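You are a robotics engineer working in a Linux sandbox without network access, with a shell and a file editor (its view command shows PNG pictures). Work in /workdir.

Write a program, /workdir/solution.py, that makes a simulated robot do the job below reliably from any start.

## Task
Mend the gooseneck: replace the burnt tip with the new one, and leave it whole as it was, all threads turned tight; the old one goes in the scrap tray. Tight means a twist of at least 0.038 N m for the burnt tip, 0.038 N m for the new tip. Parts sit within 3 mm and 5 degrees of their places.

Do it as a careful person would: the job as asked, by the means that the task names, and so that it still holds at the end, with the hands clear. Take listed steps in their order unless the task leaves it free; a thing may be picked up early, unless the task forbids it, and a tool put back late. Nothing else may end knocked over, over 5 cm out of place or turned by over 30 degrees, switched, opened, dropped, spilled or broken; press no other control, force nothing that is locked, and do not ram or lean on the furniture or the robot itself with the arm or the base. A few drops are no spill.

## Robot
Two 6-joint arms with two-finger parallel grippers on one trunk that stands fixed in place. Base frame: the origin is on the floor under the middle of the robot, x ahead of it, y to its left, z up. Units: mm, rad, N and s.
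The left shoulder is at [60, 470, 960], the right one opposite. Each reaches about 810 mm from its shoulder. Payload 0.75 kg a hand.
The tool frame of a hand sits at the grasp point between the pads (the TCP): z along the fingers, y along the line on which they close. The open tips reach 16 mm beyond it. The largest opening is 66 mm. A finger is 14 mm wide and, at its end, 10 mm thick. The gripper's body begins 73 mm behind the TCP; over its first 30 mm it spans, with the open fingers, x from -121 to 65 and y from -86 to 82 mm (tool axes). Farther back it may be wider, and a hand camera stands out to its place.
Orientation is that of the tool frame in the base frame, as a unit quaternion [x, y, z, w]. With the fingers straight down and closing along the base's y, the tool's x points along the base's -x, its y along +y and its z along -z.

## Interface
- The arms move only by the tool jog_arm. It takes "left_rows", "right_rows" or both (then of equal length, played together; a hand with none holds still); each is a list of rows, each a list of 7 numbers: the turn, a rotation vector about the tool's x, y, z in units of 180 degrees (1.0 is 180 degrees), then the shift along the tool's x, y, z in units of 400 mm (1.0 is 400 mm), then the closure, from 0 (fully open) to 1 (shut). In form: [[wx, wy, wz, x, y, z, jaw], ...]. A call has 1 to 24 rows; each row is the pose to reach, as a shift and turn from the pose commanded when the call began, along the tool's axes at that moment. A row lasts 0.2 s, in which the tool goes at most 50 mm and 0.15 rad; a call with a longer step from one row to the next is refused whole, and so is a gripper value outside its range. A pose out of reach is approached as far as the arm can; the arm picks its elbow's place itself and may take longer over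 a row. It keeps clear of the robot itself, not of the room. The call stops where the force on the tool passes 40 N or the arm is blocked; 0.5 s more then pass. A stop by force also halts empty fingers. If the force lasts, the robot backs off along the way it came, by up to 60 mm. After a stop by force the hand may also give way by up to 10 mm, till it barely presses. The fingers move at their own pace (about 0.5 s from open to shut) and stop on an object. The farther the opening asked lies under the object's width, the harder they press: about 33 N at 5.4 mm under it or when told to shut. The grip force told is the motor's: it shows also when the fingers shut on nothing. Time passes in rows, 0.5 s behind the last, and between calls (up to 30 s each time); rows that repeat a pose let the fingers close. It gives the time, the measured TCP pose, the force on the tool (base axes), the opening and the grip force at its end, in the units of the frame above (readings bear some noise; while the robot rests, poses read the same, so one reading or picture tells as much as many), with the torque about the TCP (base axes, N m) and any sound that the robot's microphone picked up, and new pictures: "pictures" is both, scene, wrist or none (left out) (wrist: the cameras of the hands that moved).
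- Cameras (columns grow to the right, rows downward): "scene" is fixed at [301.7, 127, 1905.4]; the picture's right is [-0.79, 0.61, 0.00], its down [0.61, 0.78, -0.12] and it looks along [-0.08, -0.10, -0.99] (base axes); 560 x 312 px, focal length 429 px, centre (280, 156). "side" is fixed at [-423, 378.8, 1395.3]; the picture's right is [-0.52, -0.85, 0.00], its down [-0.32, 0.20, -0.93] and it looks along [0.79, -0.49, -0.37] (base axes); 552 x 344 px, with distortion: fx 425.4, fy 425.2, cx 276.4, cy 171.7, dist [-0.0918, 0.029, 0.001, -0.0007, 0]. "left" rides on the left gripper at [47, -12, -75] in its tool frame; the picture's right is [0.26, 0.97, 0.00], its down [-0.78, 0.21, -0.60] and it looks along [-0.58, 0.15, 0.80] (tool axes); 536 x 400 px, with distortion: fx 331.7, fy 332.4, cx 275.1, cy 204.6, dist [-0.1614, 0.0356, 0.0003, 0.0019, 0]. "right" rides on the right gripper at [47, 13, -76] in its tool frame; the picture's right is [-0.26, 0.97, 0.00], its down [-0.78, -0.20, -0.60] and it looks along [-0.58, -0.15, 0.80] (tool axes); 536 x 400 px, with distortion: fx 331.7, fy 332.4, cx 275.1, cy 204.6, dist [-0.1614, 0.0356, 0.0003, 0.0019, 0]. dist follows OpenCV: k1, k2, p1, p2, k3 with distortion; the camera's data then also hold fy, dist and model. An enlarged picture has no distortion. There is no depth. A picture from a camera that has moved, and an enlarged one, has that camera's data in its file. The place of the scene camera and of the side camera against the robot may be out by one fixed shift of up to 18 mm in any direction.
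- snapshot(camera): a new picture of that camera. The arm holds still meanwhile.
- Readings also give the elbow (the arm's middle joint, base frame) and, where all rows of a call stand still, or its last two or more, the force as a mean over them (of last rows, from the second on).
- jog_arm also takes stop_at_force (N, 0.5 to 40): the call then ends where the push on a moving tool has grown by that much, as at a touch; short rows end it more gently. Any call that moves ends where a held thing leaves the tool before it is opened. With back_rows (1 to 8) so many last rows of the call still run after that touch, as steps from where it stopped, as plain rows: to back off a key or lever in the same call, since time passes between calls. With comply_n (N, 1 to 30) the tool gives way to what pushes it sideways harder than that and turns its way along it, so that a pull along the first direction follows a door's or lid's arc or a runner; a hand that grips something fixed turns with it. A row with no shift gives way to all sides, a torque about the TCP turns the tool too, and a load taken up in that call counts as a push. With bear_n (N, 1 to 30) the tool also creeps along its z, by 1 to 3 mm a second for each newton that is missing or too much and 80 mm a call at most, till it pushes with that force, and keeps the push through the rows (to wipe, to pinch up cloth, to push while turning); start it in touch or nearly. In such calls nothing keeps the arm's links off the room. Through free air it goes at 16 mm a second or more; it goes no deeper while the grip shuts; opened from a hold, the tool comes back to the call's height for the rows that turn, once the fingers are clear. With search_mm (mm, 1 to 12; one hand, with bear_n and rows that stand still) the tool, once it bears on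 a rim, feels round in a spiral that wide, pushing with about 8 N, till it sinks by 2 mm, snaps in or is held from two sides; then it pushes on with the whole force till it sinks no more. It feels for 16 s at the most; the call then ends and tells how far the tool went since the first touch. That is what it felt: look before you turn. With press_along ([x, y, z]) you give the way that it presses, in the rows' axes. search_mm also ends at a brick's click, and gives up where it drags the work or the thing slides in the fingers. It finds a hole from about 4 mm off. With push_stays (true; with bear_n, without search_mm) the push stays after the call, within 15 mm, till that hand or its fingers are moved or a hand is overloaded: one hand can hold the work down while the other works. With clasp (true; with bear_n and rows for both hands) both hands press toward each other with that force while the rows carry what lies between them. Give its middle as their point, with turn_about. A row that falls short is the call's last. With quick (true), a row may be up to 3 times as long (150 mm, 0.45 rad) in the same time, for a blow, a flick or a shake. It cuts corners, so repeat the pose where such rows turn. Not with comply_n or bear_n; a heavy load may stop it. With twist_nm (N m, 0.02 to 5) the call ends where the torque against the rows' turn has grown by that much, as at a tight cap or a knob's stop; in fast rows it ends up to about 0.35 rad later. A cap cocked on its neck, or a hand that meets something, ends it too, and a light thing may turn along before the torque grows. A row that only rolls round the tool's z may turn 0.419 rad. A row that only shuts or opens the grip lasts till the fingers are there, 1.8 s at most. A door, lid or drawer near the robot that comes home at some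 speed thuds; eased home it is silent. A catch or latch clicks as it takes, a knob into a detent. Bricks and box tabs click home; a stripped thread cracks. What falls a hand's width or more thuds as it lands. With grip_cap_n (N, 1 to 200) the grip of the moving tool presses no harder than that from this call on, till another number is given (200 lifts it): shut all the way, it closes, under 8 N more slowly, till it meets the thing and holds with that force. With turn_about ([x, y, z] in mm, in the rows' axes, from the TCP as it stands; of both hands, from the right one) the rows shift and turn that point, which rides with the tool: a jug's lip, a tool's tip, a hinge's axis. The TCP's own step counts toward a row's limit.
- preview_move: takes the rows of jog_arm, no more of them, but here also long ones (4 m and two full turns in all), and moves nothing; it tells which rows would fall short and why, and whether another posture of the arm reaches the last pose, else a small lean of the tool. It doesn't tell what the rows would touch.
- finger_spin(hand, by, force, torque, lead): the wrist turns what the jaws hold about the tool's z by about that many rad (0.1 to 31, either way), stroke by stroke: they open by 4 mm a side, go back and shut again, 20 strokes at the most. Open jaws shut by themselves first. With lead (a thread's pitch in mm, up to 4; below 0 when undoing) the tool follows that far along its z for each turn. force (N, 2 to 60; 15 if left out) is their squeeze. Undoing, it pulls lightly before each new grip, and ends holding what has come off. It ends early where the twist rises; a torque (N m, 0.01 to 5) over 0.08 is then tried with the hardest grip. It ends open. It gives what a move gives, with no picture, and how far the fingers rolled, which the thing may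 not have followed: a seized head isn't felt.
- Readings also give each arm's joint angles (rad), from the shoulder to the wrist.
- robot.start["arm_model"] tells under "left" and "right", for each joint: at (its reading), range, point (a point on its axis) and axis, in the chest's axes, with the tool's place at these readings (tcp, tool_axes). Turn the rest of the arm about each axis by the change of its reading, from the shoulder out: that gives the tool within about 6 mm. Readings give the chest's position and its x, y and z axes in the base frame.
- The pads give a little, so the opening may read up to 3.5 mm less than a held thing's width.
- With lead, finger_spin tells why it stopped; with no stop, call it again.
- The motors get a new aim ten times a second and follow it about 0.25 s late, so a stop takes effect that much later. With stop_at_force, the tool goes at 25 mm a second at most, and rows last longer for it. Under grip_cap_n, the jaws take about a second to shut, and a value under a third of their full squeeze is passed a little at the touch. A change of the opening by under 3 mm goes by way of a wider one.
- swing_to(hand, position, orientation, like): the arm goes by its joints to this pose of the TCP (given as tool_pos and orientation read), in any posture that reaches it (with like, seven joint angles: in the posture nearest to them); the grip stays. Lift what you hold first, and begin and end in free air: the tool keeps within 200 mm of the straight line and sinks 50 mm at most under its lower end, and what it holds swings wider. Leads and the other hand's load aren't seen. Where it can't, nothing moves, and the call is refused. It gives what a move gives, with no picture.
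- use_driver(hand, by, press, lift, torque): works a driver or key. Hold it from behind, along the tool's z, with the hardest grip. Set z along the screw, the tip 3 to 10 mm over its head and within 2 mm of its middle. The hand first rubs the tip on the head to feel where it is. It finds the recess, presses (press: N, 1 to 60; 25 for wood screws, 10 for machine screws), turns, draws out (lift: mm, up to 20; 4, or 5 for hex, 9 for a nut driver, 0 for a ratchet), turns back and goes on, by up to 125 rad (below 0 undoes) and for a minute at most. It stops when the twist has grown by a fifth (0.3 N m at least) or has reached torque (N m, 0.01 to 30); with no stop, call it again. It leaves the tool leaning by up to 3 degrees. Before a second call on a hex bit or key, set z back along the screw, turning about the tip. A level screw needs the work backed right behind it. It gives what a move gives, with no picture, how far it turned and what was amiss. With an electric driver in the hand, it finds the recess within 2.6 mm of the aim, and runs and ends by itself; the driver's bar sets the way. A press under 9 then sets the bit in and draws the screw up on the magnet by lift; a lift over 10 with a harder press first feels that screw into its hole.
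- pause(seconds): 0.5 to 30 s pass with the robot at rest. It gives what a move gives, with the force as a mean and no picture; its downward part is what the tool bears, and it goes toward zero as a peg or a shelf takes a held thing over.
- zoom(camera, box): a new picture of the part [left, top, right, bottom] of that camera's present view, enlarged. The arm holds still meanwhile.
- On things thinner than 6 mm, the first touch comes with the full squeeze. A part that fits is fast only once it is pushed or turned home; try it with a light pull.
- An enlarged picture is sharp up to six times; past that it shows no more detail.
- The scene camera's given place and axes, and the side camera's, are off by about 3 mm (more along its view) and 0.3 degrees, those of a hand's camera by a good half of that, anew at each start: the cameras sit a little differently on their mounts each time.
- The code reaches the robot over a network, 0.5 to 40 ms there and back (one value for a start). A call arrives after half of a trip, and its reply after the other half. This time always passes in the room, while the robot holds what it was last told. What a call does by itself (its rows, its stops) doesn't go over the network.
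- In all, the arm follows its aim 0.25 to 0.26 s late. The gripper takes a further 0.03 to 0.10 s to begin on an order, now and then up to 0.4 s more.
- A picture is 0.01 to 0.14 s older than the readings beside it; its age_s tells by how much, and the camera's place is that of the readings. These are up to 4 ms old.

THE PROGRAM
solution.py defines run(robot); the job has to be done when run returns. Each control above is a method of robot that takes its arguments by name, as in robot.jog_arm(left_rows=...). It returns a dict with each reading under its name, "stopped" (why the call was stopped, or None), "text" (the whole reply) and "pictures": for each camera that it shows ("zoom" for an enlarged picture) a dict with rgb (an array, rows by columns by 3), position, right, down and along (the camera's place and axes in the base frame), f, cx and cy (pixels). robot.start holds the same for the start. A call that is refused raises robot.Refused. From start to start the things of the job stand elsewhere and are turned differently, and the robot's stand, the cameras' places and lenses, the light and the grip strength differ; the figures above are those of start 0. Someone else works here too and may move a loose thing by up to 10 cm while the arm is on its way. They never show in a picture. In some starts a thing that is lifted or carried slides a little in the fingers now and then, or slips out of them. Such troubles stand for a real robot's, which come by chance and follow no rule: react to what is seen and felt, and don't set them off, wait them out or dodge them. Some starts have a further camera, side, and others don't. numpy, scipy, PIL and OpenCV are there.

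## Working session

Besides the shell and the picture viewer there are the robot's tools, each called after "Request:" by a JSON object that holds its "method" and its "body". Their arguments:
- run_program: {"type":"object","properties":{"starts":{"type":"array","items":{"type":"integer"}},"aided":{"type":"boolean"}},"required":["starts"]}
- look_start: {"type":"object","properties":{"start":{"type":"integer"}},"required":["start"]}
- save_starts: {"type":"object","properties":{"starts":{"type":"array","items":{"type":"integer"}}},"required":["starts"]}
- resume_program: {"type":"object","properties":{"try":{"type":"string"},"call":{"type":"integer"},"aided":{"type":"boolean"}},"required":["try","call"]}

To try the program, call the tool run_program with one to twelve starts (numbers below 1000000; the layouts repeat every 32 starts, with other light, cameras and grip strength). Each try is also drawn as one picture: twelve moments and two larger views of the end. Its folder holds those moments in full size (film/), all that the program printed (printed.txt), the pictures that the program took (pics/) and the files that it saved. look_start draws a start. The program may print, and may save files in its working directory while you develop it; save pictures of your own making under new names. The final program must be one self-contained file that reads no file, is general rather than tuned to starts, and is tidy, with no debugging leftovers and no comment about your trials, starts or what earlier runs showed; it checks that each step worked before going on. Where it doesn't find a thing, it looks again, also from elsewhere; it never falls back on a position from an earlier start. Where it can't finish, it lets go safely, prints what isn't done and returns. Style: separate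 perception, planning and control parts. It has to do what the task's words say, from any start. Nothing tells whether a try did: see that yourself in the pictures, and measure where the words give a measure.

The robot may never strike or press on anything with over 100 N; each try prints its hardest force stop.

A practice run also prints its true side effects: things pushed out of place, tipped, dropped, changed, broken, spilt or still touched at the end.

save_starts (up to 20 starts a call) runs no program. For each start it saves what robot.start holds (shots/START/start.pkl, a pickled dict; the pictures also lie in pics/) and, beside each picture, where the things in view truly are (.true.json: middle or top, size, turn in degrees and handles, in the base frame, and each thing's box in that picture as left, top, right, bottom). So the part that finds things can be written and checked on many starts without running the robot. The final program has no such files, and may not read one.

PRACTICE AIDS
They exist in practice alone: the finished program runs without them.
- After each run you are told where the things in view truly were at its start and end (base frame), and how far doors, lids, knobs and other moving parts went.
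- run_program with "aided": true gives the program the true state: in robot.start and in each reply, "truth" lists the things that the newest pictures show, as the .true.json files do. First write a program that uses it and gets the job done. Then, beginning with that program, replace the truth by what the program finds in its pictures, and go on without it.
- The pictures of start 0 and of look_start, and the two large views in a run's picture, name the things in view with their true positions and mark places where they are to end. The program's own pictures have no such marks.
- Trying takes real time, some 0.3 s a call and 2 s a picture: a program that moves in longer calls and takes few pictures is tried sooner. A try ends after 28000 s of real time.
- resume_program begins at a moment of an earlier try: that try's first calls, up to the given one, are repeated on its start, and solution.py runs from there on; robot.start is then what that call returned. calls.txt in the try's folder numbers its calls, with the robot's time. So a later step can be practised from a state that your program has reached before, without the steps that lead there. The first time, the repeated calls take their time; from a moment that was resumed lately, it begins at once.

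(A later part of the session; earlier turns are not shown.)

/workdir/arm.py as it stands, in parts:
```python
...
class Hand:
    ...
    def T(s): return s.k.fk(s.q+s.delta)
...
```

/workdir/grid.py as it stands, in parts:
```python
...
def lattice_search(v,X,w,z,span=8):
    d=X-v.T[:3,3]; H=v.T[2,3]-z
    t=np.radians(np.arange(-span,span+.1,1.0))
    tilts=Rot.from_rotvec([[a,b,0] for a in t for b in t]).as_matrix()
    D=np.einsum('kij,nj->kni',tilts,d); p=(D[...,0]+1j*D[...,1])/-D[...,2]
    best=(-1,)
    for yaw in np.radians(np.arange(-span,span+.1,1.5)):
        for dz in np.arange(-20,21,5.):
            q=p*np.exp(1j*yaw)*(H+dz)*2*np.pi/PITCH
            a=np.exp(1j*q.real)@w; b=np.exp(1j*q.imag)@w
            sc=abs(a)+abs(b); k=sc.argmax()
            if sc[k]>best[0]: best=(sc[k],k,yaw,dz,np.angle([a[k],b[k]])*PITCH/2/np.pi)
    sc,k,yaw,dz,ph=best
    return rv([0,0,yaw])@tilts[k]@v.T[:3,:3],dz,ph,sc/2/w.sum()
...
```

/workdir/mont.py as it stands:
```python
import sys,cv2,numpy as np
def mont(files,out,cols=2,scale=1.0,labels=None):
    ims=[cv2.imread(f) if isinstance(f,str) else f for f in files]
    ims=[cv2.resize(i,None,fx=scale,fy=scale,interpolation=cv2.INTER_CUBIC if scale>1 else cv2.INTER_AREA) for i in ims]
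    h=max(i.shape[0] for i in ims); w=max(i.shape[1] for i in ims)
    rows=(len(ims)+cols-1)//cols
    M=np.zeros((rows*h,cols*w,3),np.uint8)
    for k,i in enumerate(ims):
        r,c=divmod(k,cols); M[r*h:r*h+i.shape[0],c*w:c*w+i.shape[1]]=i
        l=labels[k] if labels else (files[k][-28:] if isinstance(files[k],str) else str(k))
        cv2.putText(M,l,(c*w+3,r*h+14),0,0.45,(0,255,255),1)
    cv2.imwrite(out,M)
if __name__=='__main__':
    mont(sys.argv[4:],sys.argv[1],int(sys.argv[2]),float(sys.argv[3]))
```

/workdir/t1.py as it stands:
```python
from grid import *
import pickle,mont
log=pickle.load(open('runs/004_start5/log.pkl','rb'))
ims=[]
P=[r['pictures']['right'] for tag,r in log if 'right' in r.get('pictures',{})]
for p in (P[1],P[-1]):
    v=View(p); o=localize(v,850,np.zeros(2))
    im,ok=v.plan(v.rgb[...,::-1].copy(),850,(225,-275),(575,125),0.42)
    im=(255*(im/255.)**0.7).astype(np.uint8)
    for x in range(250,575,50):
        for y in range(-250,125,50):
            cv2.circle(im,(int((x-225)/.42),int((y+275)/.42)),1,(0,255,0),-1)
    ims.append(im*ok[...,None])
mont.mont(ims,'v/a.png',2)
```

```bash
cd /workdir; cat > truth.py <<'EOF'
import json,glob,numpy as np
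def truth(i):
    th={}
    for f in glob.glob(f'/workdir/shots/{i%32}/pics/*.true.json'):
        for t in json.load(open(f))['things']: th[t['name']]=t
    return th
EOF
python3 - <<'EOF'
import pickle,numpy as np
from truth import truth
np.set_printoptions(precision=3,suppress=True,linewidth=200)
for i in range(32):
    th=truth(i)
    n=np.array(th['push-on nozzle']['centre']); t=th.get('new tip'); tr=np.array((th.get('scrap tray') or {}).get('centre',[np.nan]*3))
    r=lambda p,s:np.hypot(p[0]-60,p[1]-470*s)
    c=np.array(t['centre']); hole=np.hypot(*((c[:2]+25)%50-25))
    s=pickle.load(open(f'shots/{i}/start.pkl','rb'))
    print(i,n[:2],'R %.0f L %.0f'%(r(n,-1),r(n,1)),'tip',c-[n[0],n[1],0],t['tilt'],t['yaw'],'h %.0f'%hole,'R %.0f L %.0f'%(r(c,-1),r(c,1)),'tray',tr[:2]-n[:2],'R %.0f L %.0f'%(r(tr,-1),r(tr,1)),'side' in s['pictures'],np.round(s['left_tool_pos'])[:2],np.round(s['right_tool_pos'])[:2])
print(s['arm_model']['right'])
EOF
```

```text
0 [350.   0.] R 552 L 552 tip [-96.  51. 868.] 0 -151.0 h 4 R 556 L 462 tray [ 24. 188.] R 729 L 422 True [279. 218.] [ 300. -470.]
1 [ 350. -200.] R 396 L 730 tip [ 65.  70. 868.] 0 -104.0 h 25 R 492 L 697 tray [nan nan] R nan L nan True [301. 469.] [ 291. -300.]
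2 [350. -50.] R 510 L 595 tip [-87. -92. 868.] 0 78.0 h 15 R 386 L 645 tray [ 77. 165.] R 691 L 511 True [266. 114.] [ 267. -110.]
3 [ 400. -100.] R 502 L 664 tip [-103.   11.  868.] 0 -22.0 h 11 R 449 L 607 tray [ 38. 212.] R 694 L 521 True [266. 112.] [ 259. -130.]
4 [ 350. -100.] R 470 L 640 tip [113. 130. 868.] 0 169.0 h 24 R 642 L 597 tray [ 43. 212.] R 671 L 489 True [272. 100.] [ 264. -118.]
5 [ 350. -100.] R 470 L 640 tip [ 89. -68. 868.] 0 -96.0 h 21 R 485 L 742 tray [ 66. 205.] R 676 L 510 True [274.  90.] [ 260. -126.]
6 [ 350. -150.] R 432 L 684 tip [-90.  58. 855.] 90 92.0 h 13 R 428 L 597 tray [102. -37.] R 483 L 765 True [301. 470.] [ 276. -315.]
7 [ 350. -200.] R 396 L 730 tip [103.  48. 868.] 0 175.0 h 4 R 506 L 736 tray [ 69. 126.] R 535 L 652 True [300. 471.] [ 268. -231.]
8 [400.  50.] R 621 L 540 tip [-53. -75. 868.] 0 -117.0 h 25 R 530 L 572 tray [111. 145.] R 804 L 528 True [300. 187.] [280. -72.]
9 [350. 100.] R 640 L 470 tip [ 63. -41. 868.] 0 98.0 h 16 R 636 L 542 tray [99. 76.] R 754 L 488 True [311. 280.] [ 301. -470.]
10 [ 400. -250.] R 405 L 796 tip [-30.  32. 876.] 0 111.0 h 27 R 400 L 755 tray [nan nan] R nan L nan True [300. 470.] [ 304. -370.]
11 [ 350. -100.] R 470 L 640 tip [ 52.  88. 855.] 90 -91.0 h 12 R 572 L 591 tray [-60. 216.] R 630 L 422 True [275.  91.] [ 266. -113.]
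12 [350. 100.] R 640 L 470 tip [-86. -74. 868.] 0 -5.0 h 28 R 536 L 489 tray [91. 52.] R 729 L 496 True [312. 278.] [ 300. -471.]
13 [ 350. -100.] R 470 L 640 tip [123. -31. 868.] 0 -50.0 h 30 R 534 L 729 tray [ 90. 102.] R 606 L 603 True [280.  72.] [ 254. -138.]
14 [ 350. -200.] R 396 L 730 tip [ 85.  66. 868.] 0 -4.0 h 22 R 504 L 711 tray [ 16. 182.] R 546 L 576 True [301. 471.] [ 310. -280.]
15 [ 350. -100.] R 470 L 640 tip [ 80. -73. 868.] 0 29.0 h 30 R 474 L 742 tray [ 73. 202.] R 677 L 517 True [280.  73.] [ 308. -174.]
16 [400. -50.] R 540 L 621 tip [102. -68. 868.] 0 87.0 h 18 R 565 L 736 tray [ 44. 210.] R 738 L 494 True [266. 113.] [ 262. -121.]
17 [ 350. -150.] R 432 L 684 tip [ -4. -53. 856.] 83 -175.0 h 5 R 391 L 731 tray [ 94. 110.] R 577 L 638 True [301. 470.] [ 288. -206.]
18 [ 350. -100.] R 470 L 640 tip [-103.   43.  868.] 0 -67.0 h 8 R 453 L 559 tray [-40. 236.] R 656 L 417 True [265. 116.] [ 256. -134.]
19 [ 400. -150.] R 467 L 707 tip [ 93.   3. 868.] 0 164.0 h 8 R 540 L 754 tray [ 88. 106.] R 604 L 669 True [300. 470.] [ 299. -189.]
20 [ 350. -100.] R 470 L 640 tip [ 84. -18. 868.] 0 -157.0 h 24 R 514 L 697 tray [ 49. 198.] R 661 L 503 True [278.  80.] [ 261. -124.]
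21 [ 400. -150.] R 467 L 707 tip [ 92. 116. 868.] 0 -28.0 h 18 R 614 L 664 tray [-22. 214.] R 622 L 516 True [271. 101.] [ 301. -185.]
22 [ 350. -100.] R 470 L 640 tip [ 53. -13. 855.] 90 -81.0 h 13 R 495 L 676 tray [-22. 238.] R 664 L 427 True [300. 470.] [ 305. -179.]
23 [ 400. -250.] R 405 L 796 tip [102.  50. 868.] 0 13.0 h 2 R 518 L 803 tray [-35. 240.] R 552 L 569 True [300. 470.] [ 308. -283.]
24 [ 350. -100.] R 470 L 640 tip [-65. -72. 868.] 0 179.0 h 27 R 373 L 680 tray [ 46. 200.] R 662 L 500 True [301. 471.] [ 301. -186.]
25 [350. -50.] R 510 L 595 tip [-11. 139. 868.] 0 155.0 h 16 R 625 L 472 tray [ 96. 143.] R 683 L 540 True [309. 171.] [ 268. -108.]
26 [ 350. -100.] R 470 L 640 tip [106.   5. 868.] 0 47.0 h 8 R 545 L 690 tray [ 70. 190.] R 666 L 523 True [276.  88.] [ 302. -185.]
27 [ 400. -250.] R 405 L 796 tip [ 54.  68. 868.] 0 81.0 h 18 R 488 L 762 tray [ -3. 171.] R 516 L 644 True [301. 470.] [ 302. -290.]
28 [ 350. -100.] R 470 L 640 tip [105. -69. 868.] 0 171.0 h 20 R 497 L 751 tray [ 66. 178.] R 653 L 530 True [275.  90.] [ 253. -140.]
29 [350.   0.] R 552 L 552 tip [ 99. -74. 868.] 0 -12.0 h 24 R 555 L 669 tray [-24. 190.] R 712 L 386 True [256. 137.] [277. -83.]
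30 [ 350. -200.] R 396 L 730 tip [ 61. -22. 868.] 0 168.0 h 25 R 430 L 776 tray [91. 93.] R 526 L 691 True [300. 470.] [ 310. -281.]
31 [350. -50.] R 510 L 595 tip [-43.   9. 876.] 0 -33.0 h 11 R 495 L 568 tray [-46. 224.] R 689 L 384 True [270. 106.] [275. -89.]
{'at': [1.05697, 0.42254, 0.0, 0.64804, 0.00052, 2.08619, 1.05296], 'range': [[-3.05433, 3.05433], [-1.81514, 1.22173], [0.0, 0.0], [0.03491, 3.10669], [-3.05433, 3.05433], [-1.8326, 2.19911], [-3.05433, 3.05433]], 'point': [[60.0, -470.0, -48.1], [60.0, -470.0, 0.0], [60.0, -470.0, 0.0], [147.1, -315.6, 249.2], [233.4, -162.7, 345.2], [276.5, -86.3, 393.1], [275.7, -87.7, 288.4]], 'axis': [[0.0, 0.0, 1.0], [-0.8709, 0.4914, 0.0], [0.0, 0.0, 0.0], [-0.8709, 0.4914, 0.0], [0.4312, 0.7641, 0.4798], [-0.871, 0.4912, 0.0005], [-0.0079, -0.0129, -0.9999]], 'slides': [False, False, False, False, False, False, False], 'tcp': [275.0, -88.9, 193.4], 'tool_axes': [[-1.0, -0.0036, 0.0071], [-0.0037, 0.9999, -0.0128], [-0.0071, -0.0129, -0.9999]]}
```

```bash
cd /workdir; ls runs/003_start17/pics/*.png | head -40; python3 mont.py v/a.png 3 0.7 $(ls runs/003_start17/pics/*.png | head -12)
```

```text
runs/003_start17/pics/000_left.png
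runs/003_start17/pics/000_right.png
runs/003_start17/pics/000_scene.png
runs/003_start17/pics/000_side.png
runs/003_start17/pics/001_zoom.png
runs/003_start17/pics/002_zoom.png
runs/003_start17/pics/003_zoom.png
runs/003_start17/pics/004_zoom.png
runs/003_start17/pics/005_zoom.png
runs/003_start17/pics/006_zoom.png
runs/003_start17/pics/007_zoom.png
```

View /workdir/v/a.png

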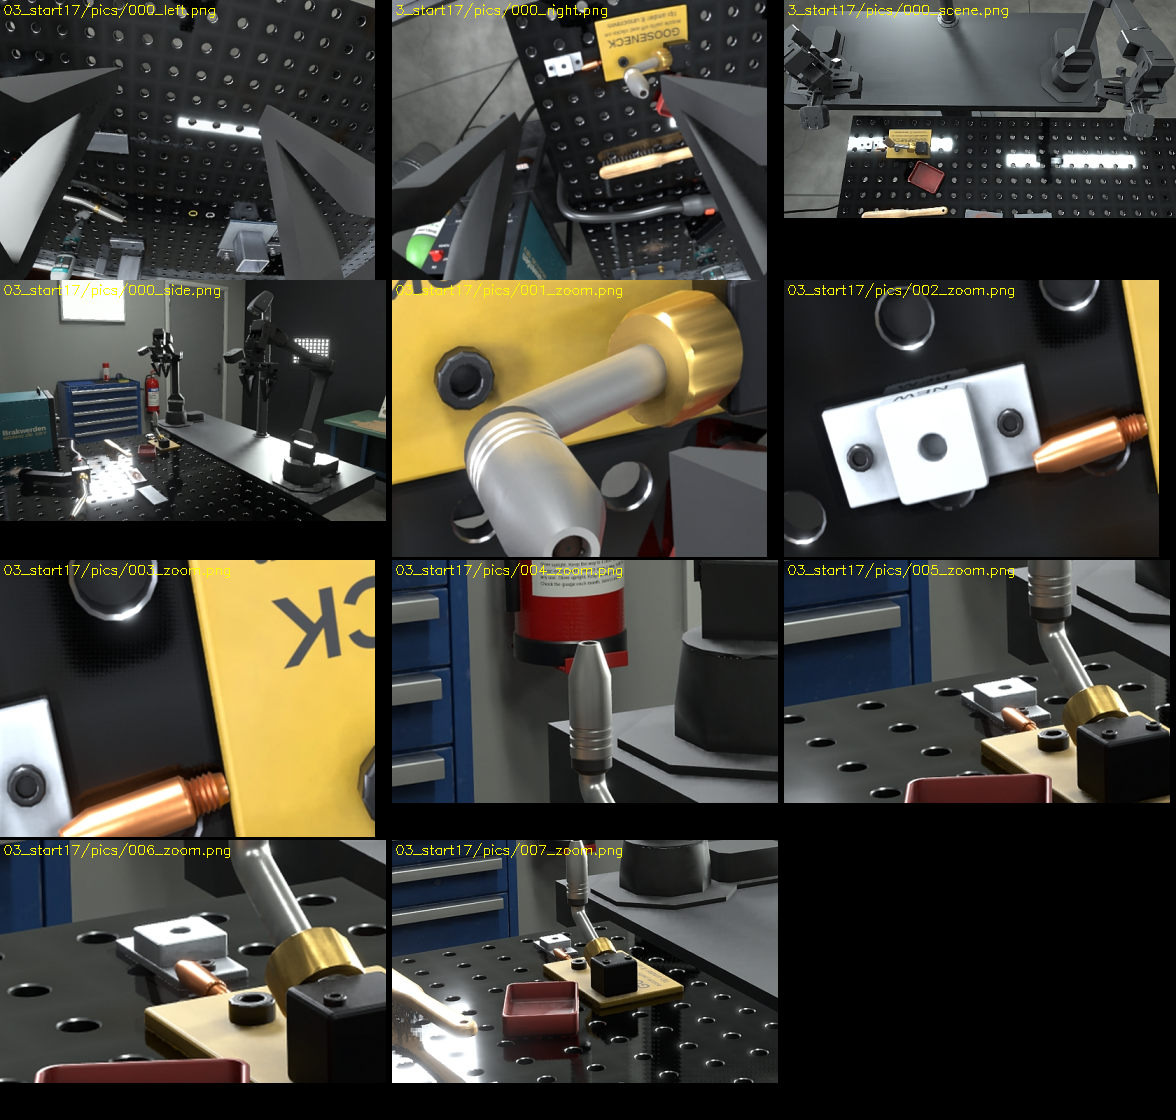

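```bash
cd /workdir; mkdir -p src old; mv arm.py t1.py t2.py t3.py old/; cat > src/a_geometry.py <<'EOF'
"""Mends the gooseneck of a welding torch: nozzle off, burnt tip to the scrap tray, new tip in, nozzle on.

The arms read their own pose only to some millimetres and degrees, so the hand cameras are located
against the hole pattern of the welding table, and all parts are measured in that frame.
Units: mm, rad, N.
"""
from dataclasses import dataclass, field

import cv2
import numpy as np
from scipy import ndimage
from scipy.optimize import least_squares
from scipy.spatial import ConvexHull
from scipy.spatial.transform import Rotation

UP = np.array([0.0, 0.0, 1.0])


class Trouble(Exception):
    """A step cannot be done."""


class Dropped(Exception):
    """The held part has left the fingers."""


# ======================================================================================================
# Geometry and known shapes
# ======================================================================================================

def unit(v):
    v = np.asarray(v, float)
    return v / np.maximum(np.linalg.norm(v, axis=-1, keepdims=True), 1e-12)


def turn(vector):
    return Rotation.from_rotvec(vector).as_matrix()


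def turn_of(matrix):
    return Rotation.from_matrix(matrix).as_rotvec()


def about(axis, angle):
    """Rotation matrices about the coordinate axis 0, 1 or 2."""
    return turn(np.asarray(angle, float)[..., None] * np.eye(3)[axis])


def pose(rotation=np.eye(3), position=(0.0, 0.0, 0.0)):
    result = np.eye(4)
    result[:3, :3], result[:3, 3] = rotation, position
    return result


def inverse(T):
    return pose(T[:3, :3].T, -T[:3, :3].T @ T[:3, 3])


def moved(T, shift):
    return pose(T[:3, :3], T[:3, 3] + shift)


def apply(T, points):
    return np.asarray(points, float) @ T[:3, :3].T + T[:3, 3]


def level(angle):
    return np.array([np.cos(angle), np.sin(angle), 0.0])


def axis_frame(foot, axis):
    """A frame at the foot of a round part, z along it; y is level."""
    axis = unit(axis)
    side = np.cross(UP, axis)
    side = unit(side) if np.linalg.norm(side) > 1e-6 else np.array([0.0, 1.0, 0.0])
    return pose(np.c_[np.cross(side, axis), side, axis], foot)


def lean_of(frame):
    """Angle between a frame's z and the vertical."""
    return np.arccos(np.clip(frame[2, 2], -1, 1))


def mesh(*axes):
    return np.stack(np.meshgrid(*axes), -1)


def finger_sections(opening, side):
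    """Corners of one finger's cross-sections from its end to the gripper's body, in the tool frame."""
    back = np.arange(0.0, 90.0, 5.0)[:, None, None]
    x = np.array([-1.3, 8.5, 8.5, -1.3])[:, None] + back * np.array([-0.41, 0.184, 0.184, -0.41])[:, None]
    y = np.array([0.0, 0.0, 1.4, 1.4])[:, None] + back * np.array([0.0, 0.0, 0.484, 0.484])[:, None]
    return np.concatenate([x, side * (opening / 2 + y), 16.0 - back + 0 * x], -1)
EOF
cat > src/k_kin.py <<'EOF'
class Kinematics:
    """Closed-form kinematics of one arm: waist, shoulder, elbow and a roll-pitch-roll wrist."""

    JOINTS = [0, 1, 3, 4, 5, 6]

    def __init__(self, start, side):
        model = start["arm_model"][side]
        points, at = np.array(model["point"]), model["at"]
        upper, fore = points[3] - points[1], points[5] - points[3]
        self.shoulder = np.array(start["chest position"]) + points[1] @ np.array(start["chest axes"])
        self.upper, self.fore = np.linalg.norm(upper), np.linalg.norm(fore)
        self.hand = np.linalg.norm(np.array(model["tcp"]) - points[5])
        self.straight = np.arctan2(upper @ level(at[0]), upper[2]) - at[1]
        self.limits = np.array(model["range"])[self.JOINTS]

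    def links(self, q):
        """Elbow, wrist and tool pose at the joint angles q."""
        waist = about(2, q[0])
        fore = waist @ about(1, q[1] + q[2])
        elbow = self.shoulder + self.upper * (waist @ about(1, q[1] + self.straight))[:, 2]
        wrist = elbow + self.fore * fore[:, 2]
        tool = fore @ Rotation.from_euler("ZYZ", q[3:]).as_matrix()
        return elbow, wrist, pose(tool, wrist + self.hand * tool[:, 2])

    def forward(self, q):
        return self.links(q)[2]

    def jacobian(self, q):
        here = self.forward(q)
        steps = [self.forward(q + step) for step in 1e-5 * np.eye(6)]
        return np.array([np.r_[T[:3, 3] - here[:3, 3], turn_of(T[:3, :3] @ here[:3, :3].T)] for T in steps]).T / 1e-5

    def inverse(self, T, roll_near=0.0):
        """Joint angles with the elbow up; the arm is straight where the pose is too far."""
        x, y, z = T[:3, 3] - self.hand * T[:3, 2] - self.shoulder
        out = np.hypot(x, y)
        cosine = (out ** 2 + z ** 2 - self.upper ** 2 - self.fore ** 2) / (2 * self.upper * self.fore)
        bend = np.arccos(np.clip(cosine, -1, 1))
        slope = np.arctan2(out, z) - np.arctan2(self.fore * np.sin(bend), self.upper + self.fore * np.cos(bend))
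        waist = np.arctan2(y, x)
        R = (about(2, waist) @ about(1, slope + bend)).T @ T[:3, :3]
        roll = roll_near + (np.arctan2(R[2, 1], -R[2, 0]) - roll_near + np.pi) % (2 * np.pi) - np.pi
        return np.array([waist, slope - self.straight, bend + self.straight,
                         np.arctan2(R[1, 2], R[0, 2]), np.arccos(np.clip(R[2, 2], -1, 1)), roll])

    def comfortable(self, q):
        """Clear of the joints' ends, of the straight elbow and of the straight wrist."""
        inside = (q > self.limits[:, 0] + 0.08).all() and (q < self.limits[:, 1] - 0.08).all()
        return inside and q[2] - self.straight > 0.3 and q[4] > 0.3 and abs(q[3]) < 1.6
EOF
cat > t_kin.py <<'EOF'
exec(open('src/a_geometry.py').read()); exec(open('src/k_kin.py').read())
import pickle
np.set_printoptions(precision=3,suppress=True,linewidth=200)
for i in (0,5,31):
  s=pickle.load(open(f'shots/{i}/start.pkl','rb'))
  for h in ('left','right'):
    k=Kinematics(s,h); q=np.array(s['arm_model'][h]['at'])[k.JOINTS]; T=k.forward(q)
    print(k.upper,k.fore,k.hand,k.straight,T[:3,3]-s[h+'_tool_pos'],turn_of(T[:3,:3]@np.array(s['arm_model'][h]['tool_axes'])),k.inverse(T)-q)
log=pickle.load(open('runs/010_start5/log.pkl','rb')); E=[]
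k=Kinematics(pickle.load(open(f'shots/5/start.pkl','rb')),'right')
for t,r in log:
    if 'right_tool_pos' in r:
        q=np.array(r['right_joint angles'])[k.JOINTS]; T=k.forward(q); E.append(np.r_[T[:3,3]-r['right_tool_pos'],turn_of(T[:3,:3]@Rotation.from_quat(r['right_orientation']).as_matrix().T)*1e3])
print(np.mean(E,0),np.std(E,0))
print(s['pictures']['right']['position'],s['pictures']['right']['right'],s['pictures']['scene'].keys())
EOF
python3 t_kin.py
```

```text
305.84038320666554 300.01509962000245 199.81724149832516 0.005804031579782674 [-38.16  460.146   3.917] [-0.02   0.001  0.004] [ 0.  0.  0.  0. -0.  0.]
305.86964543739873 300.0078332310675 199.8170162924069 0.19609150810576967 [-0.018  0.124 -0.098] [-0.     0.001  0.001] [ 0.  0. -0.  0.  0.  0.]
305.845287686438 300.04656305313677 199.72693859367095 -0.7634618451401558 [-137.823  516.969   37.132] [-0.025  0.001  0.01 ] [ 0.  0.  0. -0.  0.  0.]
305.87822740430545 299.89123028191403 199.71692467089514 0.19613339548784617 [-0.073  0.188 -0.196] [0.    0.001 0.001] [ 0.  0. -0. -0.  0.  0.]
305.88778988380693 299.93402607906955 199.72596225829028 -0.599406552557983 [-117.44   524.149   28.312] [-0.026  0.001  0.007] [-0. -0. -0.  0.  0.  0.]
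305.82087894713794 300.0500958173485 199.72255756423712 0.19577546173525484 [-0.121  0.064  0.009] [-0.     0.001  0.001] [ 0.  0. -0. -0.  0. -0.]
[-0.292  0.147 -0.121 -0.373  0.806  1.036] [0.233 0.259 0.406 1.296 1.009 1.017]
[ 228.1  -76.3 1229.4] [ 0.251  0.968 -0.015] dict_keys(['position', 'right', 'down', 'along', 'f', 'cx', 'cy', 'age_s', 'rgb'])
```

```bash
cd /workdir; python3 - <<'EOF'
import pickle
s=pickle.load(open(f'shots/0/start.pkl','rb'))
for h in ('left','right'): print(s['arm_model'][h])
EOF
```

```text
{'at': [0.85591, -0.02932, 0.0, 1.28753, 0.00017, 1.89682, 0.85382], 'range': [[-3.05433, 3.05433], [-1.81514, 1.22173], [0.0, 0.0], [0.03491, 3.10669], [-3.05433, 3.05433], [-1.8326, 2.19911], [-3.05433, 3.05433]], 'point': [[60.0, 470.0, -48.0], [60.0, 470.0, 0.0], [60.0, 470.0, 0.0], [93.3, 431.7, 301.6], [218.0, 288.0, 363.1], [280.4, 216.1, 393.9], [279.5, 217.2, 289.1]], 'axis': [[0.0, 0.0, -1.0], [0.7551, 0.6556, 0.0], [0.0, 0.0, 0.0], [0.7551, 0.6556, 0.0], [-0.6238, 0.7185, -0.3075], [0.7552, 0.6555, -0.0002], [0.009, -0.01, 0.9999]], 'slides': [False, False, False, False, False, False, False], 'tcp': [278.7, 218.1, 194.1], 'tool_axes': [[-1.0, 0.0013, 0.0082], [0.0014, 0.9999, 0.01], [-0.0082, 0.01, -0.9999]]}
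{'at': [0.00052, -0.33318, 0.0, 1.58633, 0.00105, 1.90154, -0.00017], 'range': [[-3.05433, 3.05433], [-1.81514, 1.22173], [0.0, 0.0], [0.03491, 3.10669], [-3.05433, 3.05433], [-1.8326, 2.19911], [-3.05433, 3.05433]], 'point': [[60.0, -470.0, -48.1], [60.0, -470.0, 0.0], [60.0, -470.0, 0.0], [18.2, -470.0, 303.0], [208.2, -469.9, 365.4], [303.2, -469.9, 396.7], [301.8, -469.8, 291.9]], 'axis': [[0.0, 0.0, 1.0], [-0.0005, 1.0, 0.0], [0.0, 0.0, 0.0], [-0.0005, 1.0, 0.0], [0.95, 0.0005, 0.3123], [-0.0009, 1.0, 0.0011], [-0.0132, 0.001, -0.9999]], 'slides': [False, False, False, False, False, False, False], 'tcp': [300.6, -469.7, 196.9], 'tool_axes': [[-0.9999, -0.0002, 0.0124], [-0.0002, 1.0, 0.0011], [-0.0124, 0.001, -0.9999]]}
```

```bash
cd /workdir; python3 - <<'EOF'
s=open('src/k_kin.py').read()
s=s.replace('''        points, at = np.array(model["point"]), model["at"]
''','''        mirror = np.sign(model["axis"][0][2])
        self.signs = np.array([mirror, 1, 1, mirror, 1, mirror])
        points, at = np.array(model["point"]), self.angles(model["at"])
''')
s=s.replace('''        self.limits = np.array(model["range"])[self.JOINTS]
''','''        self.limits = np.sort(np.array(model["range"])[self.JOINTS] * self.signs[:, None])

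    def angles(self, reading):
        """The six angles of a joint reading, counted the same way round on both arms."""
        return np.array(reading)[self.JOINTS] * self.signs
''')
open('src/k_kin.py','w').write(s)
t=open('t_kin.py').read().replace("np.array(s['arm_model'][h]['at'])[k.JOINTS]","k.angles(s['arm_model'][h]['at'])")
open('t_kin.py','w').write(t)
EOF
python3 t_kin.py
cat > src/b_view.py <<'EOF'
# ======================================================================================================
# Perception: pictures
# ======================================================================================================

class View:
    """A picture with its lens and its pose; for a hand camera also where its fingers hide the room."""

    def __init__(self, picture, T=None):
        self.rgb = np.ascontiguousarray(picture["rgb"]).astype(np.float32)
        self.size = np.array(self.rgb.shape[1::-1])
        self.focal = np.array([picture["f"], picture.get("fy", picture["f"])])
        self.centre = np.array([picture["cx"], picture["cy"]]) - 0.5
        self.dist = np.array(picture.get("dist", np.zeros(5)), float)
        axes = Rotation.from_matrix(np.c_[picture["right"], picture["down"], picture["along"]]).as_matrix()
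        self.T = pose(axes, picture["position"]) if T is None else T
        self.clear = np.ones(self.rgb.shape[:2], np.float32)

    @property
    def eye(self):
        return self.T[:3, 3]

    def project(self, points, T=None):
        T = self.T if T is None else T
        local = (np.asarray(points, float) - T[:3, 3]) @ T[:3, :3]
        depth = np.maximum(local[..., 2], 1e-3)
        x, y = local[..., 0] / depth, local[..., 1] / depth
        r = np.minimum(x * x + y * y, 2.0)
        k1, k2, p1, p2, _ = self.dist
        k = 1 + k1 * r + k2 * r * r
        bent = [x * k + 2 * p1 * x * y + p2 * (r + 2 * x * x), y * k + p1 * (r + 2 * y * y) + 2 * p2 * x * y]
        return np.stack(bent, -1) * self.focal + self.centre

    def rays(self, pixels):
        matrix = np.array([[self.focal[0], 0, self.centre[0]], [0, self.focal[1], self.centre[1]], [0, 0, 1]])
        flat = cv2.undistortPointsIter(np.asarray(pixels, float).reshape(-1, 1, 2), matrix, self.dist,
                                       None, None, (3, 30, 1e-9)).reshape(-1, 2)
        return np.c_[flat, np.ones(len(flat))] @ self.T[:3, :3].T

    def on_plane(self, pixels, z):
        rays = self.rays(pixels)
        return self.eye + rays * ((z - self.eye[2]) / rays[:, 2])[:, None]

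    def hide(self, points, margin=3):
        """Marks the outline of a convex body as hiding the room."""
        pixels = self.project(points[(points - self.eye) @ self.T[:3, 2] > 8])
        outline = cv2.convexHull(np.clip(pixels, -5000, 5000).astype(np.int32))
        cv2.fillConvexPoly(self.clear, outline, 0)
        cv2.polylines(self.clear, [outline], True, 0, 2 * margin)

    def shows(self, points):
        return sample(self.clear, self.project(points)) > 0.99

    def plan(self, image, area, z):
        """An image of this view laid flat on the plane at height z, and where that plane is seen."""
        pixels = self.project(area.points(z))
        return sample(image, pixels), sample(self.clear, pixels) > 0.99


def sample(image, pixels):
    """Bilinear values of an image at any array of pixels; zero outside it."""
    flat = np.clip(pixels.reshape(-1, 2), -9, 30000).astype(np.float32)
    padded = np.zeros((-(-max(len(flat), 1) // 1024) * 1024, 2), np.float32)
    padded[:len(flat)] = flat
    values = cv2.remap(image, padded.reshape(-1, 1024, 2), None, cv2.INTER_LINEAR)
    return values.reshape(len(padded), *image.shape[2:])[:len(flat)].reshape(*pixels.shape[:-1], *image.shape[2:])


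@dataclass
class Area:
    """A level rectangle, cut into square cells."""
    low: np.ndarray
    high: np.ndarray
    step: float

    @classmethod
    def around(cls, point, half, step):
        return cls(np.asarray(point)[:2] - half, np.asarray(point)[:2] + half, step)

    def points(self, z):
        flat = mesh(*(np.arange(a, b, self.step) for a, b in zip(self.low, self.high)))
        return np.dstack([flat, np.full(flat.shape[:2], z)])

    def cells(self, points):
        return (np.asarray(points)[..., :2] - self.low) / self.step

    def place(self, row, column):
        return self.low + self.step * np.stack([column, row], -1)


def peaks(score, spacing, least):
    """Rows and columns of the local maxima of an image, the best first."""
    rows, columns = np.nonzero((score == ndimage.maximum_filter(score, int(spacing))) & (score > least))
    order = np.argsort(-score[rows, columns])
    return rows[order], columns[order]
EOF
cat > src/c_table.py <<'EOF'
# ======================================================================================================
# Perception: the table's hole pattern as the frame of reference
# ======================================================================================================

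HOLE_PITCH = 50.0
HOLE_RIM = 8.6


@dataclass
class Table:
    z: float
    origin: np.ndarray
    yaw: float

    def in_pitches(self, points):
        return (np.asarray(points)[..., :2] - self.origin) @ about(2, self.yaw)[:2, :2] / HOLE_PITCH

    def at(self, pitches):
        flat = self.origin + HOLE_PITCH * np.asarray(pitches) @ about(2, self.yaw)[:2, :2].T
        return np.concatenate([flat, np.full(flat.shape[:-1] + (1,), self.z)], -1)

    def nearest_hole(self, points):
        return self.at(np.round(self.in_pitches(points)))


def log_grey(view):
    return np.log(cv2.cvtColor(view.rgb, cv2.COLOR_RGB2GRAY) + 12)


def find_table(view, ahead, rough_z):
    """Height, turn and origin of the hole pattern, from its two strongest waves in the overhead picture."""
    grey = log_grey(view)
    busy = np.minimum(abs(cv2.GaussianBlur(grey, (0, 0), 0.7) - cv2.medianBlur(grey, 5)), 0.25)
    area = Area.around(ahead, 640, 2.5)
    flat, seen = view.plan(busy, area, rough_z)
    flat = (flat - flat[seen].mean()) * seen
    spectrum = np.fft.fft2(flat, (4096, 4096))
    waves = mesh(np.arange(-0.6, 0.6, 0.002) * np.pi / 2, 1 / np.arange(38.0, 66.0, 0.05)).reshape(-1, 2)
    along = waves[:, 1:] * np.c_[np.cos(waves[:, 0]), np.sin(waves[:, 0])]
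    pair = np.stack([along, along[:, ::-1] * [-1, 1]])
    index = np.rint(pair * 4096 * area.step).astype(int)
    best = abs(spectrum[index[..., 1], index[..., 0]]).prod(0).argmax()
    offsets = area.points(0)[..., :2] - ahead[:2]
    phases = [np.angle((flat * np.exp(2j * np.pi * offsets @ k)).sum()) for k in pair[:, best]]
    hole = ahead[:2] + np.linalg.solve(pair[:, best], np.array(phases) / (2 * np.pi))
    scale = HOLE_PITCH * waves[best, 1]
    z = view.eye[2] + (rough_z - view.eye[2]) * scale
    return Table(z, view.eye[:2] + (hole - view.eye[:2]) * scale, waves[best, 0])


def find_holes(view, table):
    """Pixels of ring-shaped things as large as a hole, and how clearly each shows."""
    height = view.eye[2] - table.z
    area = Area.around(view.eye, 1.6 * height, 1.0)
    flat, seen = view.plan(log_grey(view), area, table.z)
    gy, gx = np.gradient(cv2.GaussianBlur(flat, (0, 0), 0.6))
    strength = gx * gx + gy * gy + 0.06 ** 2
    x, y = np.moveaxis(mesh(np.arange(-12.0, 13), np.arange(-12.0, 13)), -1, 0)
    radius = np.hypot(x, y) + 1e-6
    ring = np.exp(-0.5 * ((radius - HOLE_RIM) / 0.7) ** 2)
    ring /= ring.sum() * radius ** 2
    score = (cv2.filter2D((gx * gx - gy * gy) / strength, -1, ring * (x * x - y * y))
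             + cv2.filter2D(2 * gx * gy / strength, -1, ring * 2 * x * y))
    score *= cv2.erode(seen.astype(np.uint8), np.ones((16, 16), np.uint8))
    rows, columns = peaks(score, 20, 0.22)
    return view.project(area.points(table.z)[rows, columns]), score[rows, columns]


def refit_camera(view, misfit, scale):
    """Moves the view's pose so that misfit(pose) gets small, and returns what is left of it."""
    first = view.T

    def changed(x):
        return pose(turn(x[:3] / 300) @ first[:3, :3], first[:3, 3] + x[3:])

    result = least_squares(lambda x: np.r_[misfit(changed(x)), 0.02 * x], np.zeros(6), loss="cauchy", f_scale=scale)
    view.T = changed(result.x)
    return result.fun[:-6]


def align_roughly(view, table):
    """Corrects a camera pose that is up to 8 degrees and half a pitch off. Tells whether it could."""
    pixels, weights = find_holes(view, table)
    if len(pixels) < 6:
        return False
    angles = np.radians(np.arange(-8, 8.1, 1.0))
    tilts = turn(np.c_[mesh(angles, angles).reshape(-1, 2), np.zeros(len(angles) ** 2)])
    rays = np.einsum("kij,nj->kni", tilts, view.rays(pixels))
    ground = (rays[..., 0] + 1j * rays[..., 1]) / -rays[..., 2]
    options = []
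    for yaw in np.radians(np.arange(-7.5, 7.6, 1.5)):
        for height in view.eye[2] - table.z + np.arange(-30, 31, 5.0):
            phase = ground * np.exp(1j * (yaw - table.yaw)) * height * 2 * np.pi / HOLE_PITCH
            sums = np.array([np.exp(1j * phase.real) @ weights, np.exp(1j * phase.imag) @ weights])
            k = abs(sums).sum(0).argmax()
            options.append((abs(sums[:, k]).sum(), k, yaw, height, -np.angle(sums[:, k]) / (2 * np.pi)))
    _, k, yaw, height, fraction = max(options, key=lambda option: option[0])
    below = table.at(fraction + np.round(table.in_pitches(view.eye) - fraction))
    view.T = pose(about(2, yaw) @ tilts[k] @ view.T[:3, :3], below + height * UP)
    for gate in (7, 3):
        found = view.on_plane(pixels, table.z)
        holes = table.nearest_hole(found)
        near = np.linalg.norm(holes - found, axis=1) < gate
        if near.sum() < 6:
            return False
        refit_camera(view, lambda T: ((view.project(holes[near], T) - pixels[near]) * weights[near, None]).ravel(), 0.5)
    return True


def align_finely(view, table):
    """Fits the camera pose to the bright far rims of the holes. Tells whether enough of them agree."""
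    grey = cv2.resize(cv2.cvtColor(view.rgb, cv2.COLOR_RGB2GRAY), None, fx=3, fy=3, interpolation=cv2.INTER_CUBIC)
    grey = cv2.GaussianBlur(grey, (0, 0), 1.0)
    holes = table.at(np.round(table.in_pitches(view.eye)) + mesh(np.arange(-14, 15), np.arange(-14, 15)).reshape(-1, 2))
    away = holes - view.eye
    angle = np.arctan2(away[:, 1], away[:, 0])[:, None] + np.radians(np.arange(-75, 76, 15))
    outward = np.stack([np.cos(angle), np.sin(angle), 0 * angle], -1).reshape(-1, 3)
    rims = np.repeat(holes, angle.shape[1], 0) + HOLE_RIM * outward - 0.5 * UP
    usable = view.shows(rims) & (unit(rims - view.eye)[:, 2] < -0.42)
    rims, tangents = rims[usable], np.cross(UP, outward[usable])
    for span in (4, 2.5, 1.5, 1, 1):
        pixels, normals = across(view, rims, tangents)
        steps = np.arange(-span - 2, span + 2.01, 0.25)
        profile = sample(grey, (pixels[:, None] + steps[:, None] * normals[:, None]) * 3 + 1)
        ridge = (profile[:, 8:-8] - np.maximum(profile[:, :-16], profile[:, 16:])) / (profile[:, 8:-8] + 20)
        offset, strength = best_peak(profile[:, 7:-7], steps[7:-7], ridge)
        good = strength > 0.15
        if good.sum() < 40:
            return False
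        weight = np.minimum(strength[good], 0.5) * 2
        left = refit_camera(view, lambda T: weight * (((view.project(rims[good], T) - pixels[good])
                                                      * normals[good]).sum(1) - offset[good]), 0.2 * span)
    view.quality = (good.sum(), len(good), np.median(abs(left / weight)))
    return np.median(abs(left / weight)) < 0.2


def across(view, points, tangents, T=None):
    """Pixels of points on curves, and the curves' normals in the picture."""
    pixels = view.project(points, T)
    along = view.project(points + 0.05 * tangents, T) - pixels
    return pixels, unit(along[..., ::-1] * [1, -1])


def best_peak(profile, steps, merit):
    """For each row of profiles: the place of the inner local maximum with the most merit, and that merit."""
    is_peak = (profile[:, 1:-1] >= profile[:, :-2]) & (profile[:, 1:-1] > profile[:, 2:])
    merit = np.where(is_peak, merit, 0)
    rows, best = np.arange(len(profile)), merit.argmax(1)
    before, top, after = (profile[rows, best + k] for k in range(3))
    shift = 0.5 * (before - after) / np.minimum(before - 2 * top + after, -1e-6)
    return steps[best + 1] + np.clip(shift, -1, 1) * (steps[1] - steps[0]), merit[rows, best]
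EOF
cat > t_table.py <<'EOF'
for f in ('a_geometry','b_view','c_table'): exec(open(f'src/{f}.py').read())
import pickle,time
np.set_printoptions(precision=1,suppress=True,linewidth=200)
for i in range(32):
    s=pickle.load(open(f'shots/{i}/start.pkl','rb')); t=time.time()
    v=View(s['pictures']['scene']); tb=find_table(v,np.array([500,0,0.]),860.)
    print(i,v.eye,'z %.1f yaw %.2f'%(tb.z,np.degrees(tb.yaw)),(tb.origin+25)%50-25,'%.1fs'%(time.time()-t),v.size,v.focal)
EOF
python3 t_table.py
```

```text
305.84038320666554 300.01509962000245 199.81724149832516 0.19603438037767196 [-0.176  0.097 -0.238] [ 0.     0.001 -0.001] [-0. -0.  0. -0.  0. -0.]
305.86964543739873 300.0078332310675 199.8170162924069 0.19609150810576967 [-0.018  0.124 -0.098] [-0.     0.001  0.001] [ 0.  0. -0.  0.  0.  0.]
305.845287686438 300.04656305313677 199.72693859367095 0.19610668887779742 [-0.089  0.167 -0.145] [ 0.     0.001 -0.001] [ 0. -0.  0.  0.  0.  0.]
305.87822740430545 299.89123028191403 199.71692467089514 0.19613339548784617 [-0.073  0.188 -0.196] [0.    0.001 0.001] [ 0.  0. -0. -0.  0.  0.]
305.88778988380693 299.93402607906955 199.72596225829028 0.19588747408469132 [ 0.09   0.293 -0.068] [-0.     0.001 -0.001] [ 0.  0. -0. -0.  0.  0.]
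305.82087894713794 300.0500958173485 199.72255756423712 0.19577546173525484 [-0.121  0.064  0.009] [-0.     0.001  0.001] [ 0.  0. -0. -0.  0. -0.]
[-0.292  0.147 -0.121 -0.373  0.806  1.036] [0.233 0.259 0.406 1.296 1.009 1.017]
[ 228.1  -76.3 1229.4] [ 0.251  0.968 -0.015] dict_keys(['position', 'right', 'down', 'along', 'f', 'cx', 'cy', 'age_s', 'rgb'])
0 [ 301.7  127.  1905.4] z 862.1 yaw 0.00 [-1.6 14.5] 1.5s [560 312] [428.6 428.6]
1 [ 323.1  -18.5 1897.3] z 862.1 yaw 0.18 [2.6 3.7] 1.1s [560 312] [428.6 428.6]
2 [ 560.9  119.5 2128.4] z 843.3 yaw -0.54 [5.7 1.8] 0.9s [560 312] [428.6 428.6]
3 [ 454.9   48.8 1799.9] z 852.4 yaw -0.54 [-2.  -6.5] 0.7s [560 312] [428.6 428.6]
4 [ 533.3   -6.  2105.4] z 850.0 yaw 0.00 [-0.8  4.1] 0.7s [560 312] [428.6 428.6]
5 [ 336.    -9.7 1812.3] z 838.6 yaw 0.00 [-14.5  -4.1] 0.8s [560 312] [428.6 428.6]
6 [  74.5  -56.1 1929.5] z 835.9 yaw 0.00 [-1.4 -0.5] 0.7s [560 312] [428.6 428.6]
7 [ 279.   184.5 1899.1] z 851.6 yaw 0.00 [ 3.6 -2.9] 0.7s [560 312] [428.6 428.6]
8 [ 397.8   44.8 1826.1] z 833.2 yaw -0.36 [2.2 5.9] 0.8s [560 312] [428.6 428.6]
9 [ 501.1 -109.5 1876.4] z 837.1 yaw -0.36 [ 4.  -7.9] 0.7s [560 312] [428.6 428.6]
10 [ 589.3  -12.1 1893.3] z 846.4 yaw -0.36 [-8.   1.5] 0.9s [560 312] [428.6 428.6]
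11 [ 401.7   81.2 2131.4] z 856.2 yaw -0.36 [-12.4  -1.9] 1.1s [560 312] [428.6 428.6]
12 [ 350.4  150.8 1862.7] z 876.8 yaw -0.54 [-1.4 -9.4] 1.0s [560 312] [428.6 428.6]
13 [ 508.6 -232.6 2110.4] z 838.4 yaw -0.36 [-3.3  8.3] 0.8s [560 312] [428.6 428.6]
14 [ 325.   -26.  1883.4] z 862.0 yaw 0.18 [-3.8  2.9] 0.9s [560 312] [428.6 428.6]
15 [ 376.4 -113.6 1796.1] z 847.7 yaw -0.36 [-6.6 13.3] 0.7s [560 312] [428.6 428.6]
16 [ 380.1   85.9 1822.9] z 843.3 yaw -0.54 [-4.3 -3.7] 0.7s [560 312] [425.5 425.5]
17 [ 565.8  132.4 1874. ] z 856.9 yaw -0.36 [-5.1 -5.8] 0.8s [560 312] [428.6 428.6]
18 [ 442.1 -119.3 1751. ] z 848.3 yaw -0.36 [ 3.2 -4.8] 0.7s [560 312] [428.6 428.6]
19 [ 545.2 -119.4 1824.7] z 833.2 yaw -0.36 [-11.6   3.3] 0.8s [560 312] [427. 427.]
20 [ 366.6  -24.7 1793.4] z 830.1 yaw 0.18 [10.8  1.5] 0.8s [560 312] [424.2 424.2]
21 [ 384.9  -91.  1772.2] z 839.5 yaw -0.36 [6.2 1.2] 0.7s [560 312] [428.6 428.6]
22 [ 339.8  202.3 1886.9] z 856.9 yaw 0.00 [ 1.  16.6] 0.7s [560 312] [428.6 428.6]
23 [ 364.6  -22.4 1915.7] z 862.1 yaw 0.54 [1.4 8.5] 0.8s [560 312] [428.6 428.6]
24 [  97.6  200.1 1874. ] z 842.5 yaw -0.36 [-8.  -2.5] 0.7s [560 312] [428.6 428.6]
25 [ 481.2   31.5 1783.5] z 852.6 yaw 0.00 [-1.6  0.3] 0.7s [560 312] [388.4 388.4]
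26 [ 375.6 -152.5 1789.2] z 847.8 yaw 0.00 [-5.2 10.4] 0.7s [560 312] [428.6 428.6]
27 [ 598.7  190.4 1867.7] z 846.7 yaw 0.00 [-1.2  6.2] 0.7s [560 312] [428.6 428.6]
28 [ 354.6  -98.6 1808.7] z 843.6 yaw 0.00 [ 4.3 -8.7] 0.6s [560 312] [427.5 427.5]
29 [ 455.3  121.9 2150.4] z 837.7 yaw -0.36 [-12.9 -12.7] 0.7s [560 312] [428.6 428.6]
30 [ 141.2  -98.1 1870. ] z 827.7 yaw 0.00 [ 4.8 -1.7] 0.8s [560 312] [428.6 428.6]
31 [ 463.6  128.3 2113.7] z 849.9 yaw -0.54 [ 3.9 13. ] 0.7s [560 312] [428.6 428.6]
```

```bash
cd /workdir; python3 fing.py 2>&1 | tail -32
```

```text
left
[[ 47.95 -13.02 -75.55  47.38 -11.54 -75.44   0.04   0.02   0.04   0.11   0.59   0.33]
 [ 46.37 -12.3  -76.1   46.66 -11.7  -75.44   0.02   0.13   0.03  -0.06   0.57   0.3 ]
 [ 46.54 -12.98 -75.61  47.23 -11.74 -75.49   0.09   0.14   0.03  -0.13   0.61   0.28]
 [ 45.07 -12.77 -74.6   46.85 -12.88 -75.49  -0.02   0.02   0.08   0.08   0.6    0.32]
 [ 51.05 -13.74 -80.35  47.18 -12.13 -75.7    0.07  -0.07   0.09  -0.07   0.59   0.32]
 [ 48.43 -13.85 -77.44  47.43 -13.37 -75.79  -0.01   0.12  -0.    -0.04   0.61   0.29]
 [ 45.36 -11.55 -76.29  46.96 -13.45 -75.56  -0.03   0.03   0.07  -0.1    0.63   0.24]
 [ 47.96 -13.4  -76.62  46.21 -12.6  -75.65   0.11   0.06  -0.03  -0.04   0.54   0.27]
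 [ 44.04 -11.44 -73.12  47.43 -11.84 -75.55  -0.06   0.05   0.07  -0.07   0.65   0.34]
 [ 47.69 -13.2  -76.21  46.31 -12.39 -75.53  -0.08   0.14  -0.02   0.21   0.68   0.33]]
mean [ 47.04 -12.7  -75.74  47.17 -12.49 -75.54   0.01   0.06   0.04   0.02   0.61   0.31] 
std [1.67 0.99 1.71 0.42 0.6  0.14 0.07 0.07 0.05 0.1  0.04 0.05] min sc 0.5353693514851856
right
[[ 49.79  13.26 -77.16  47.22  12.15 -76.01   0.06   0.05  -0.04   0.01   0.61   0.26]
 [ 47.15  11.34 -73.77  47.69  12.34 -75.81   0.04   0.07  -0.09   0.05   0.63   0.28]
 [ 48.56  10.33 -74.23  47.73  12.27 -75.97   0.03   0.12  -0.02   0.13   0.59   0.31]
 [ 46.58  13.21 -75.16  47.08  13.24 -75.75   0.06   0.07  -0.02   0.15   0.64   0.39]
 [ 48.56  12.59 -76.83  47.53  12.13 -75.5    0.06  -0.04  -0.02   0.21   0.64   0.3 ]
 [ 48.75  13.44 -75.24  46.53  12.88 -75.58  -0.01  -0.05  -0.01   0.17   0.56   0.31]
 [ 46.79  12.78 -74.19  46.41  12.79 -75.94  -0.05   0.04  -0.1    0.06   0.61   0.31]
 [ 46.54  10.51 -77.81  47.81  12.69 -75.62   0.     0.02  -0.15   0.1    0.65   0.26]
 [ 43.81  13.25 -72.86  47.55  12.14 -75.68   0.03  -0.01  -0.07  -0.05   0.56   0.3 ]
 [ 45.07  13.01 -74.07  47.58  12.75 -75.8   -0.     0.18  -0.09  -0.01   0.66   0.32]]
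mean [ 47.15  12.42 -75.51  47.15  12.45 -75.72  -0.     0.05  -0.05   0.07   0.63   0.29] 
std [1.68 1.1  1.87 0.46 0.41 0.17 0.06 0.07 0.05 0.08 0.04 0.04] min sc 0.5541037083718373
[-0.07  0.13  0.15 -0.05 -0.33  0.11  0.1  -0.27 -0.85  0.39 -0.19  0.12] [-0.13  0.4   0.45 -0.38 -0.28 -0.27 -0.03  0.12 -0.09  0.03  0.01 -0.13]
```

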